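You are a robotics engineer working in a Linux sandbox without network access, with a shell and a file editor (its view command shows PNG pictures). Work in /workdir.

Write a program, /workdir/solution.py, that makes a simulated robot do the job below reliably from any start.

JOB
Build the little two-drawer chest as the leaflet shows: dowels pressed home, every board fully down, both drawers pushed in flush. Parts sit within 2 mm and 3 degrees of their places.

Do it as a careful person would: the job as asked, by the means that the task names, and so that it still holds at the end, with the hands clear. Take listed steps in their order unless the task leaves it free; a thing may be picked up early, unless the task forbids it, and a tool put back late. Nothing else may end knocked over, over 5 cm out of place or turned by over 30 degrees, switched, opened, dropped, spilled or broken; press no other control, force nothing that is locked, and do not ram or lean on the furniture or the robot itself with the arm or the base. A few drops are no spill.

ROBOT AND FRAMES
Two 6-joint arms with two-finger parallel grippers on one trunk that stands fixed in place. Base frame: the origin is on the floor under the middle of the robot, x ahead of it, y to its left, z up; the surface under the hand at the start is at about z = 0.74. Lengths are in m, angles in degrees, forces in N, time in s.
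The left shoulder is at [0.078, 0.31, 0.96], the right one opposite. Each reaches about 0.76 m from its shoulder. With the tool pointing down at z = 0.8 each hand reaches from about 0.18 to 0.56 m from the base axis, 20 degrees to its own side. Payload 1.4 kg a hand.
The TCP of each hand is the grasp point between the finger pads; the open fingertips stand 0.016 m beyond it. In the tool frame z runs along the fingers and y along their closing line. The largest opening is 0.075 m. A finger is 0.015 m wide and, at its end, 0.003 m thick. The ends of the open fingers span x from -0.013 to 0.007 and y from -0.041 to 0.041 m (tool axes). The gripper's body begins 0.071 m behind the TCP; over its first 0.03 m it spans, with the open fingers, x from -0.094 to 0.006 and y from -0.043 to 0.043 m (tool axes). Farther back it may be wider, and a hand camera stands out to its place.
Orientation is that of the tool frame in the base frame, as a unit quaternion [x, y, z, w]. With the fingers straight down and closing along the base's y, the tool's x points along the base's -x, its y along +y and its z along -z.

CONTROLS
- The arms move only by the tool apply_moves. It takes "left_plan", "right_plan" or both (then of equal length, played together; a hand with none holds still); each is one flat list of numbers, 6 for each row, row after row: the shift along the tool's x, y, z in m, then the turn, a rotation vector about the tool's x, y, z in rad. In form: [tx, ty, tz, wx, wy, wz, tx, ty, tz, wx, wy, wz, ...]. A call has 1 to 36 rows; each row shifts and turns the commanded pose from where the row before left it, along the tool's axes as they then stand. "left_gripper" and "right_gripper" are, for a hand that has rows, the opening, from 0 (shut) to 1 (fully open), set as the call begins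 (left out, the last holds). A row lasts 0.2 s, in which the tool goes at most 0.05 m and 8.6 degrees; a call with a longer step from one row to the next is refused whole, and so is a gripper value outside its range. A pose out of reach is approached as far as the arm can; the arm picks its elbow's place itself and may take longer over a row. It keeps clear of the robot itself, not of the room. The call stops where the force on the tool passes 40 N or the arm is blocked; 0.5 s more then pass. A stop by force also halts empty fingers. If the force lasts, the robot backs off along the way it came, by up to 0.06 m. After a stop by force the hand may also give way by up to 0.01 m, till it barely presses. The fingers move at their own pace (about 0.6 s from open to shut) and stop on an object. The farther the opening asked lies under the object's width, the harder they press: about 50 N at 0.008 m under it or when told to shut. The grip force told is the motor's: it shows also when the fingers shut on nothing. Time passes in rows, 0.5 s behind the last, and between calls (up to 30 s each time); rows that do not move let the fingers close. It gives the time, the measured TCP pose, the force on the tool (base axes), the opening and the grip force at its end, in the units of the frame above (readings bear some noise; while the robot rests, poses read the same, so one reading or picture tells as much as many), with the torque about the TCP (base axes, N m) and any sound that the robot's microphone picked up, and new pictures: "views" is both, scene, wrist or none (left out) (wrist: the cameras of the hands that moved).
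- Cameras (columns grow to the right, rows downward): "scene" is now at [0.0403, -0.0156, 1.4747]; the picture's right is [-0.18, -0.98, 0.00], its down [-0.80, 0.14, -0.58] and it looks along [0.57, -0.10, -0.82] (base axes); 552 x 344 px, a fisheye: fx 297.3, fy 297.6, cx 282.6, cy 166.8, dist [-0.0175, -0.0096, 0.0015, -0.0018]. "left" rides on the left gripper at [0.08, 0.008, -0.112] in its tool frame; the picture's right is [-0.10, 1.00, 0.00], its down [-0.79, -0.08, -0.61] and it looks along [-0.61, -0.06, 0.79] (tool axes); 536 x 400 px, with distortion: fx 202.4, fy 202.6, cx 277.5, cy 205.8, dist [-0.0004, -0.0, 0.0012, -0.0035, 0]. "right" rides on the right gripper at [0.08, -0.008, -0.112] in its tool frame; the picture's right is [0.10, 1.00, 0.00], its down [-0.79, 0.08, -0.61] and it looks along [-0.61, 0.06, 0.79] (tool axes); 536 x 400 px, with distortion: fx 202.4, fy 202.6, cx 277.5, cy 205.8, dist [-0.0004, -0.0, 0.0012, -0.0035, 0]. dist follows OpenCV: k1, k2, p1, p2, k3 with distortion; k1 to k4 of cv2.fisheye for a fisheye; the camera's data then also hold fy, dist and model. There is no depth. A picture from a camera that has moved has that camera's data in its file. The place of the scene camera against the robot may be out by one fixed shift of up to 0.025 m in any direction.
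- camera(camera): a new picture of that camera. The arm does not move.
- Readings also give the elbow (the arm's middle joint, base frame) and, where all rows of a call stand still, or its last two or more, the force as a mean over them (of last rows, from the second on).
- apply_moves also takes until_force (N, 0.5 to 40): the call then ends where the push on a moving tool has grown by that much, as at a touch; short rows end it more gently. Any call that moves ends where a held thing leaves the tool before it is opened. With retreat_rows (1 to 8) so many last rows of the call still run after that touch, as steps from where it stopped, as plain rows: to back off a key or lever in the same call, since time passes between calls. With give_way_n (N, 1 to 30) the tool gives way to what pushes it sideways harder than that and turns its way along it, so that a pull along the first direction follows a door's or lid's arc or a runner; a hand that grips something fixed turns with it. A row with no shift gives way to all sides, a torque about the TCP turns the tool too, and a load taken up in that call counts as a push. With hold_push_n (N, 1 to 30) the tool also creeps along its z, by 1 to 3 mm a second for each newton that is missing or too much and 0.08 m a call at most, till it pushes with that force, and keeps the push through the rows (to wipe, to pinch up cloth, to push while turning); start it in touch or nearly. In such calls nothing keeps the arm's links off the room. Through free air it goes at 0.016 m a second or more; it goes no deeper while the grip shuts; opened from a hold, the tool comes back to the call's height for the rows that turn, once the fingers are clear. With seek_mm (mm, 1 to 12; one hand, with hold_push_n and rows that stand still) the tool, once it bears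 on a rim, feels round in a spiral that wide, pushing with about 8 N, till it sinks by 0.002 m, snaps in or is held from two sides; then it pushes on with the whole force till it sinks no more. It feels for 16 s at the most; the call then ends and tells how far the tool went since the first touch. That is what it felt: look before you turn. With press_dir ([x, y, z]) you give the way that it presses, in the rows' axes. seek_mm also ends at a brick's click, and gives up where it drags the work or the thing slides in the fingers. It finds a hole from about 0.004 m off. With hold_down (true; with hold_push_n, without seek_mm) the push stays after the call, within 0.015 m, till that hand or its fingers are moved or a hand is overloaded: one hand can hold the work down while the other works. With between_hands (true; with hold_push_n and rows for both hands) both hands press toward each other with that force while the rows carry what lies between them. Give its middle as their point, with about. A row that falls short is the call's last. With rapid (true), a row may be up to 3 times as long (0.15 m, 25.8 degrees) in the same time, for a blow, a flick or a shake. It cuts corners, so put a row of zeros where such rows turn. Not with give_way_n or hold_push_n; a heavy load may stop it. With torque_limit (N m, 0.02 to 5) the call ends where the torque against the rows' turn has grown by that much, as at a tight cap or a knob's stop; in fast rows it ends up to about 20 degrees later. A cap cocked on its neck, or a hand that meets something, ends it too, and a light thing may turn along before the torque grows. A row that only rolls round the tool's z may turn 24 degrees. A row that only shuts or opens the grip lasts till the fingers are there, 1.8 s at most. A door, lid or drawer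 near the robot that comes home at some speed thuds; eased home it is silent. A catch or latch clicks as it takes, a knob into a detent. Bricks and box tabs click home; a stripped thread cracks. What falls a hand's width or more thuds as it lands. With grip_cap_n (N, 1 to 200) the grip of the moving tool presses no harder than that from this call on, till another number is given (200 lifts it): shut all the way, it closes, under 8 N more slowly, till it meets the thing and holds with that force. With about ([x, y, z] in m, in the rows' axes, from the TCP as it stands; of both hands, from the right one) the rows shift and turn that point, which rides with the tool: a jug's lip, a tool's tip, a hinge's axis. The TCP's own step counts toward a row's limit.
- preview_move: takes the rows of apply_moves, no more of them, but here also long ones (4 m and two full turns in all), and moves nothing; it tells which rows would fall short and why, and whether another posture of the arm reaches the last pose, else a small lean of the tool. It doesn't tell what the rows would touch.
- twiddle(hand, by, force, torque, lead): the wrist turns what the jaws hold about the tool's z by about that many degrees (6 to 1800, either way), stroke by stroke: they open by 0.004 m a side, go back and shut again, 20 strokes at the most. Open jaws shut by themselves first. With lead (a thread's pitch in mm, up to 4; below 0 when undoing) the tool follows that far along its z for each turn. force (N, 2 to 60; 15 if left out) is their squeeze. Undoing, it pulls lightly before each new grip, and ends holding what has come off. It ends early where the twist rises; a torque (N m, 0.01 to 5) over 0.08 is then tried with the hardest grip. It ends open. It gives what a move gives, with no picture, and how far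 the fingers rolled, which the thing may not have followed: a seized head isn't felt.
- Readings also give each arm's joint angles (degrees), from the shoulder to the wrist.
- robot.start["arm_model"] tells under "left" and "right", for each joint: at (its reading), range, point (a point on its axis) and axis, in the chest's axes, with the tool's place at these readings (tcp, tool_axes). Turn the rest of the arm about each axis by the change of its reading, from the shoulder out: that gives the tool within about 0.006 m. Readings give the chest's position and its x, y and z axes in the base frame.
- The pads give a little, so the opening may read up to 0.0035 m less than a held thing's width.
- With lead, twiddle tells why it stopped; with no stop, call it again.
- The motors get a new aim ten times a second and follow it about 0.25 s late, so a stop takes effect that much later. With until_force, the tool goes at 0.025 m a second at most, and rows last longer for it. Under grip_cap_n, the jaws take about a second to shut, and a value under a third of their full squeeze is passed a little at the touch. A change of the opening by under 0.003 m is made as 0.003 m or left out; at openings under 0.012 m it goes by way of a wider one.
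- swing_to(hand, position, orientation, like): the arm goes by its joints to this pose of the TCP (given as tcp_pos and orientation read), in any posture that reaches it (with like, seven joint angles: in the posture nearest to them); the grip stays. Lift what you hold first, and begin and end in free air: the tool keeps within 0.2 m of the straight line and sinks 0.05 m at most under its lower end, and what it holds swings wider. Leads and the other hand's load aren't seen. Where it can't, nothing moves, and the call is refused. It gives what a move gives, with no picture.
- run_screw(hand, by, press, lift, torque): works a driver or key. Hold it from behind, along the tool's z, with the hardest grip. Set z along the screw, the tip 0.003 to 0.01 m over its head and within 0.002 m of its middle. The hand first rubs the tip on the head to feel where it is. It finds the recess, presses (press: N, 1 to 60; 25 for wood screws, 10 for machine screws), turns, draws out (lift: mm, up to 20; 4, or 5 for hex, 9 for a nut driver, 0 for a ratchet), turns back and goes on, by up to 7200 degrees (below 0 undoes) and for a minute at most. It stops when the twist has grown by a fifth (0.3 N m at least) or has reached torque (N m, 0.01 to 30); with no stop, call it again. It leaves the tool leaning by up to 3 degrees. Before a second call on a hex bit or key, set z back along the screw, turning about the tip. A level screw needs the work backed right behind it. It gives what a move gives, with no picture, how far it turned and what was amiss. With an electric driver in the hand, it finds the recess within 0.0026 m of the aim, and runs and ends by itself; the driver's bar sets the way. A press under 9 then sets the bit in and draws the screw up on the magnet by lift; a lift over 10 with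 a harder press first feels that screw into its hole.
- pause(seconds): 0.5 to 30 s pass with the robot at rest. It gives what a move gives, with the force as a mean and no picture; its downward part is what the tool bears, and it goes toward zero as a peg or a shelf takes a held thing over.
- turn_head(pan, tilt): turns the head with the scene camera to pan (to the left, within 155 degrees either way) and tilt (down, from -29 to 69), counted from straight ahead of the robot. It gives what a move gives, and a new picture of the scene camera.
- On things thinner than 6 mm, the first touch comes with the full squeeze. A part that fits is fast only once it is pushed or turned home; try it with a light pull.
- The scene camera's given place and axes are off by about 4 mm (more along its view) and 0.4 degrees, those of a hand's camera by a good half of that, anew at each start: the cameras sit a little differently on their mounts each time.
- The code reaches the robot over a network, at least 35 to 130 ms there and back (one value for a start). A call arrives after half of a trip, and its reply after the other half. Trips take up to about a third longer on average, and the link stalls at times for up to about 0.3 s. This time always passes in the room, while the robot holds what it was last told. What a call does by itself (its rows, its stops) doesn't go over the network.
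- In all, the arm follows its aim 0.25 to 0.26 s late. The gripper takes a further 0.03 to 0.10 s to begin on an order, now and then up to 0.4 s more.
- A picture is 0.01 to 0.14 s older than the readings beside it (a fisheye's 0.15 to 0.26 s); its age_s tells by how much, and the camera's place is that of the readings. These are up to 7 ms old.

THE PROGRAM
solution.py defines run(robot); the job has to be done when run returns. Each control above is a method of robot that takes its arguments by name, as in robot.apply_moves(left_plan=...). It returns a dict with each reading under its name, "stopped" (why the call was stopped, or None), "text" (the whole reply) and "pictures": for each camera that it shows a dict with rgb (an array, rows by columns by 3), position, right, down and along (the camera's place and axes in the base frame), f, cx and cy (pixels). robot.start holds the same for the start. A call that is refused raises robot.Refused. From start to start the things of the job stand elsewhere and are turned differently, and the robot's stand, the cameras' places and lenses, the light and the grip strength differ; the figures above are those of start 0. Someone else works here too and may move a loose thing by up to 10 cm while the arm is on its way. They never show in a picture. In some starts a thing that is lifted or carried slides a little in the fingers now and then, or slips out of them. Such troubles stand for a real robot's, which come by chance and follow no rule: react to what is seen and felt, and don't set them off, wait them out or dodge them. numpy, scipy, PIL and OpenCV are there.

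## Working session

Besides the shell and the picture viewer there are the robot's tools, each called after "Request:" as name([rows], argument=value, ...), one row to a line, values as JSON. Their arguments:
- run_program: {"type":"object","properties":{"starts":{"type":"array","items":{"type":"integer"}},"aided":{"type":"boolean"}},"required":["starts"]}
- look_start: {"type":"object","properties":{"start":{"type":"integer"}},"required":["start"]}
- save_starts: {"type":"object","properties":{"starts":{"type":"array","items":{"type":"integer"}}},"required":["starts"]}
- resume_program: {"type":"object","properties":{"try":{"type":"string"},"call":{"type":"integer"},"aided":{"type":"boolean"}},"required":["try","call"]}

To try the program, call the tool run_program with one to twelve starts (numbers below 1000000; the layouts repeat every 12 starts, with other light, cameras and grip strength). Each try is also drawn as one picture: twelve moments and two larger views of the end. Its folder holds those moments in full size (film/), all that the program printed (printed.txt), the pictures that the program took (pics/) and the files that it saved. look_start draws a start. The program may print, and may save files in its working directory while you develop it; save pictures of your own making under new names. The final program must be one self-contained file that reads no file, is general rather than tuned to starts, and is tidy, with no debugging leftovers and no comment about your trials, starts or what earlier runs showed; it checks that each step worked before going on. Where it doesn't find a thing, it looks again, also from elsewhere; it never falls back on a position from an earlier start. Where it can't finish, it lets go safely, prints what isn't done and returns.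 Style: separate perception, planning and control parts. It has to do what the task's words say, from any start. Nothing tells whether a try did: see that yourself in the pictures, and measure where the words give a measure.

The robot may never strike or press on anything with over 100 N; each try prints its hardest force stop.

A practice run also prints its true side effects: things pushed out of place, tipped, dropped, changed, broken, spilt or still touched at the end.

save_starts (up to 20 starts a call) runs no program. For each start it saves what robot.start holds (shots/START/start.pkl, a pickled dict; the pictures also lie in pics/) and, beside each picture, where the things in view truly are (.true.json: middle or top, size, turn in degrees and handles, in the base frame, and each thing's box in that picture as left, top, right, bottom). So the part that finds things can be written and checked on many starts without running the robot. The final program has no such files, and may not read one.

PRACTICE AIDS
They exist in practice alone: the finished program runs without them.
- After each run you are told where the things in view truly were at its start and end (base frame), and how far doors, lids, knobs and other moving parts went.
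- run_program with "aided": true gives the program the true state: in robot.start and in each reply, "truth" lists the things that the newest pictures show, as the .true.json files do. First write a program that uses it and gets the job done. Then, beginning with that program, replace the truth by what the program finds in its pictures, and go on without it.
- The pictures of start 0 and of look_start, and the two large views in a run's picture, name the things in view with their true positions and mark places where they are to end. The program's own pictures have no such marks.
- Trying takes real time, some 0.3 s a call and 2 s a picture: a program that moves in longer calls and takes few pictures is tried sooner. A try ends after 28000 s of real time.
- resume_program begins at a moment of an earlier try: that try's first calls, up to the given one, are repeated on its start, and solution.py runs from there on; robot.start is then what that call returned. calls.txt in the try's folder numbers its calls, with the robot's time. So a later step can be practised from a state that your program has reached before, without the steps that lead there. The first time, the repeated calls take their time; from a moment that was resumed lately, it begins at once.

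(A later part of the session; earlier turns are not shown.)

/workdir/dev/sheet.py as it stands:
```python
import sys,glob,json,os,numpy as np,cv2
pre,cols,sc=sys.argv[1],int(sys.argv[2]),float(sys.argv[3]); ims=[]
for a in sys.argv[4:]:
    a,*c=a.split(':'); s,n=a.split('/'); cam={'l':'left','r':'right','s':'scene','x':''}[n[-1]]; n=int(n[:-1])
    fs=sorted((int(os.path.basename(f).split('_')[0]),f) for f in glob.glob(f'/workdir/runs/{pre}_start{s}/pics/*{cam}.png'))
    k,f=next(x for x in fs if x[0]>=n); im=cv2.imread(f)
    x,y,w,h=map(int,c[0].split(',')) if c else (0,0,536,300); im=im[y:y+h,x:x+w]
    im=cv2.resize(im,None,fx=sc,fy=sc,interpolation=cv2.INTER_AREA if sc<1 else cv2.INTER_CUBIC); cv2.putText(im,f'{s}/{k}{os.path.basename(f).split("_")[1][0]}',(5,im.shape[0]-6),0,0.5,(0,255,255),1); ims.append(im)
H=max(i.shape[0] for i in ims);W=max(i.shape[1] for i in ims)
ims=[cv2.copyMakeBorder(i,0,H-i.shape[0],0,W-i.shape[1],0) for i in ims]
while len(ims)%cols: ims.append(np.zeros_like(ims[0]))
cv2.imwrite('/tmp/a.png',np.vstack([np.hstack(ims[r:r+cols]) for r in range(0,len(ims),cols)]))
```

View /tmp/b.png

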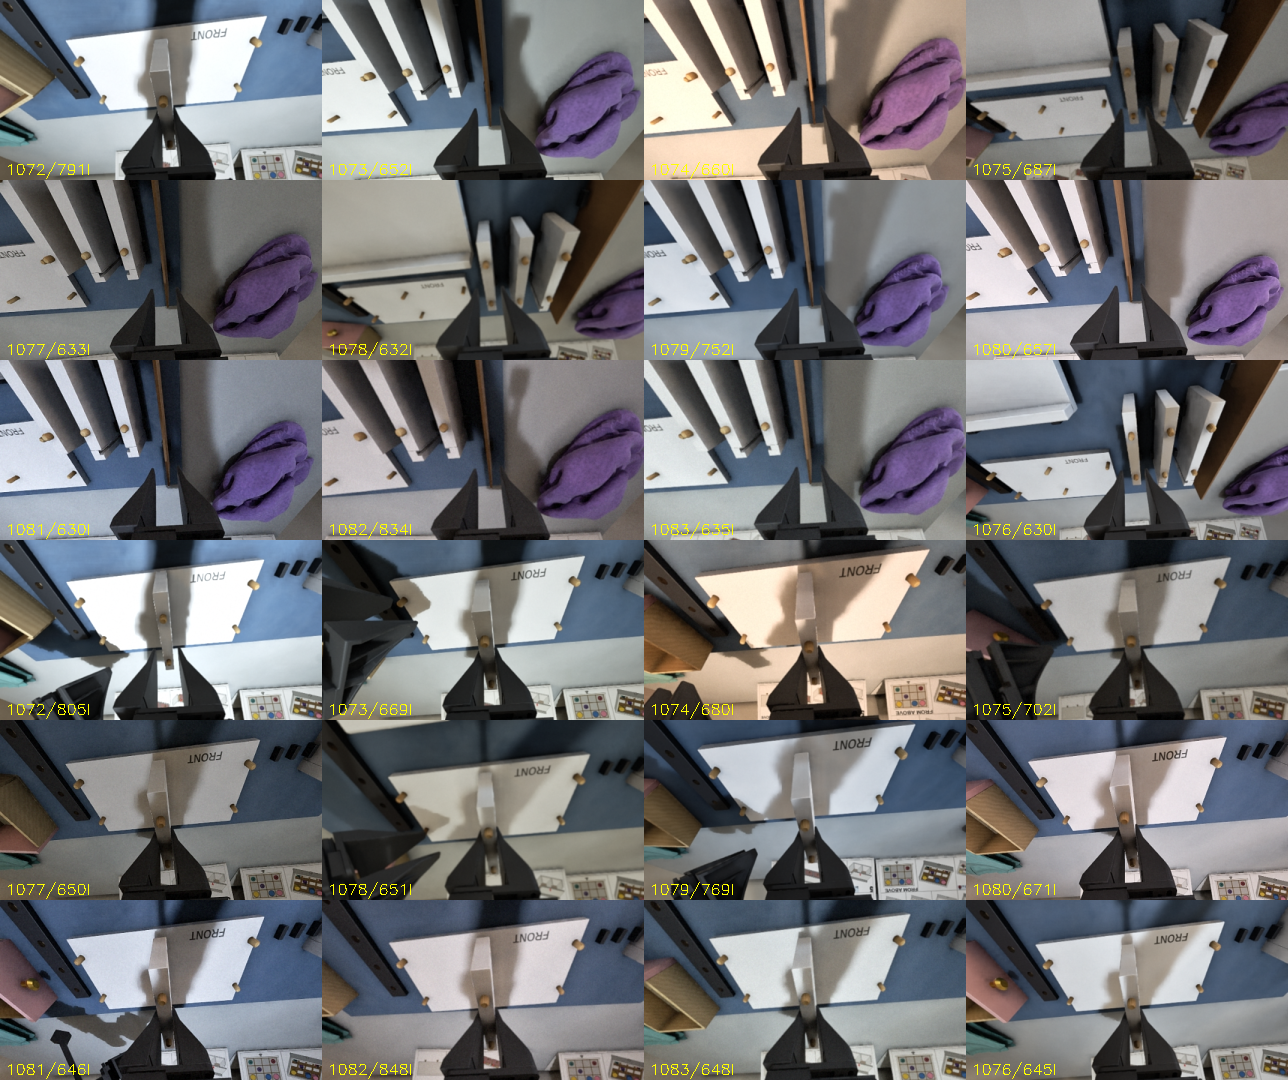

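View /tmp/a.png

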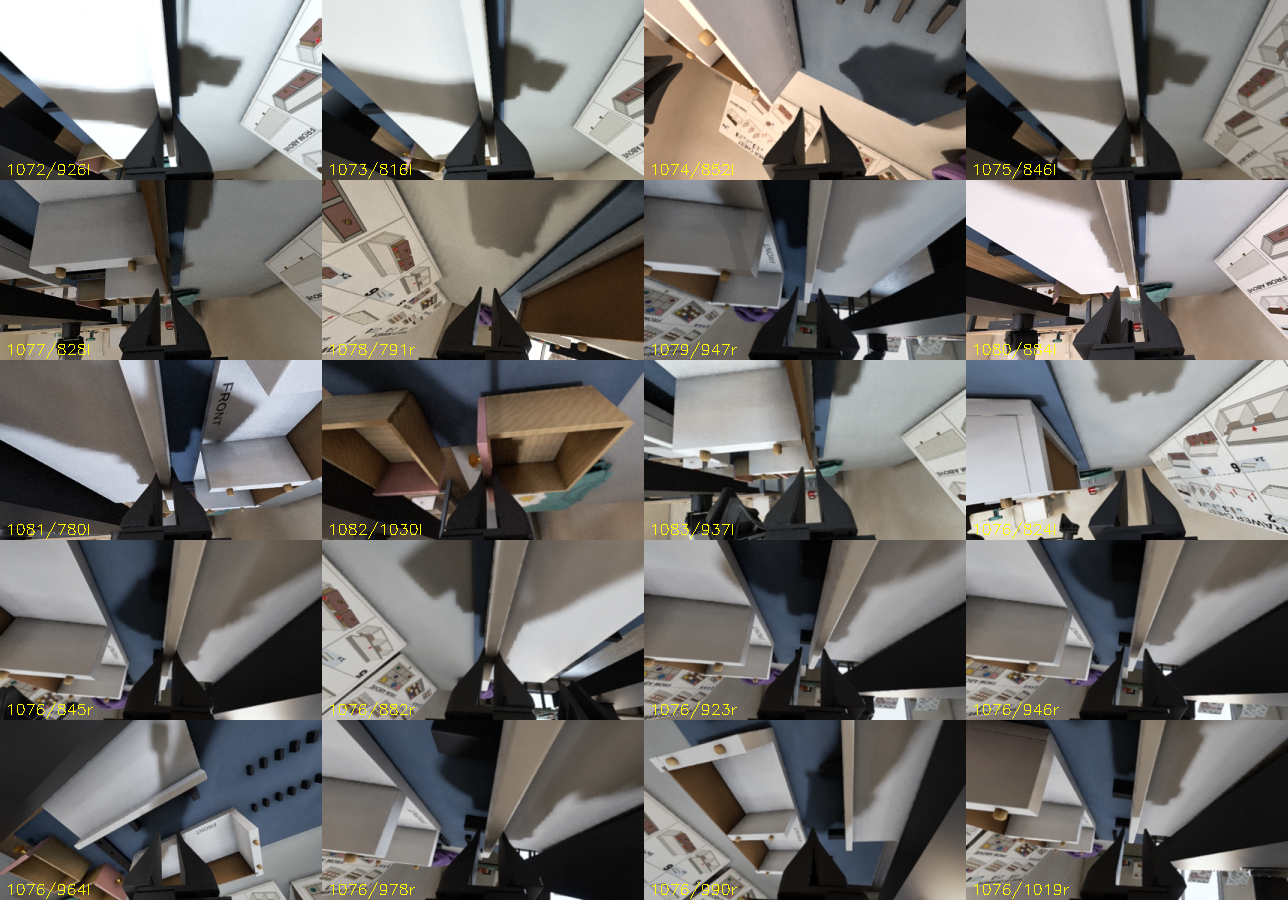

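```bash
cd /workdir; python3 dev/sheet.py 063 4 0.6 1072/908l 1072/914l 1073/798l 1073/804l 1075/826l 1075/834l 1079/932x 1079/940x 1080/858l 1080/866l 1082/995l 1082/1003l; cmp solution.py tmp/v7.py && echo unchanged
```

```text
unchanged
```

View /tmp/a.png

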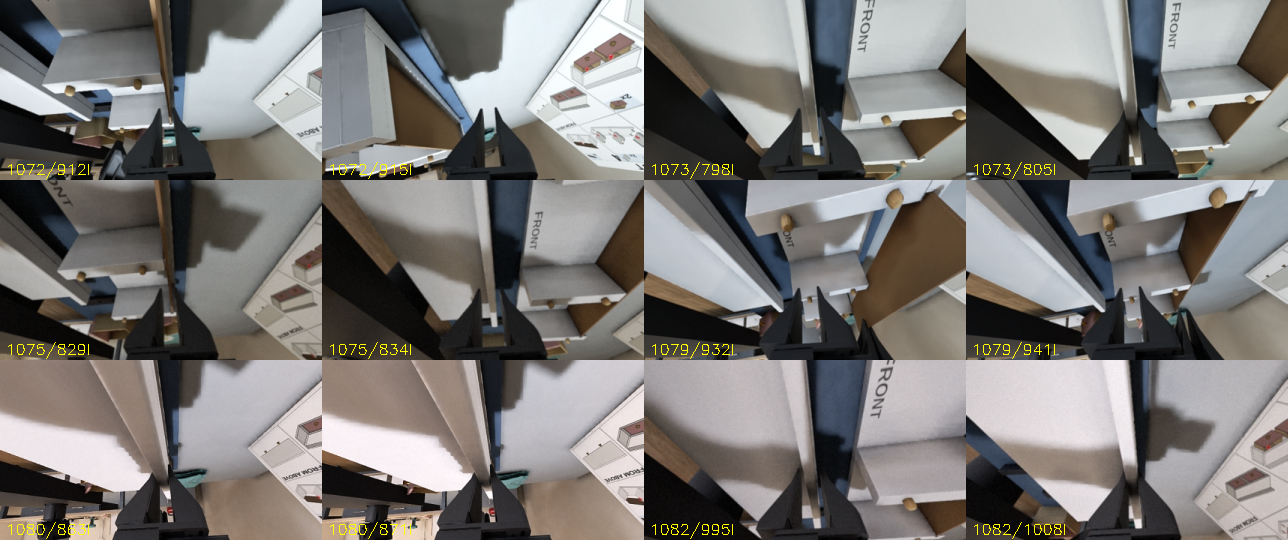

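```bash
cd /workdir; python3 dev/sheet.py 063 4 0.6 1080/828l 1080/836l 1080/844l 1080/852l
```

```text
(no output)
```

View /tmp/a.png

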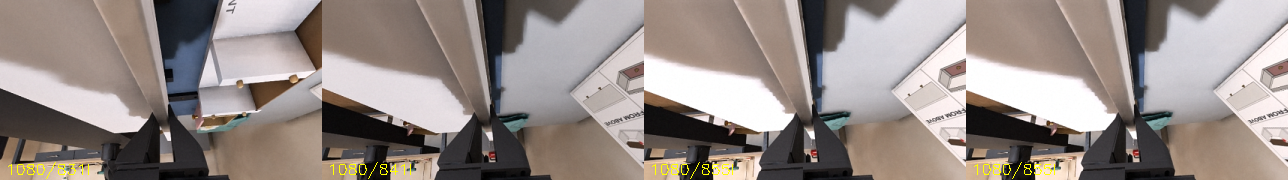

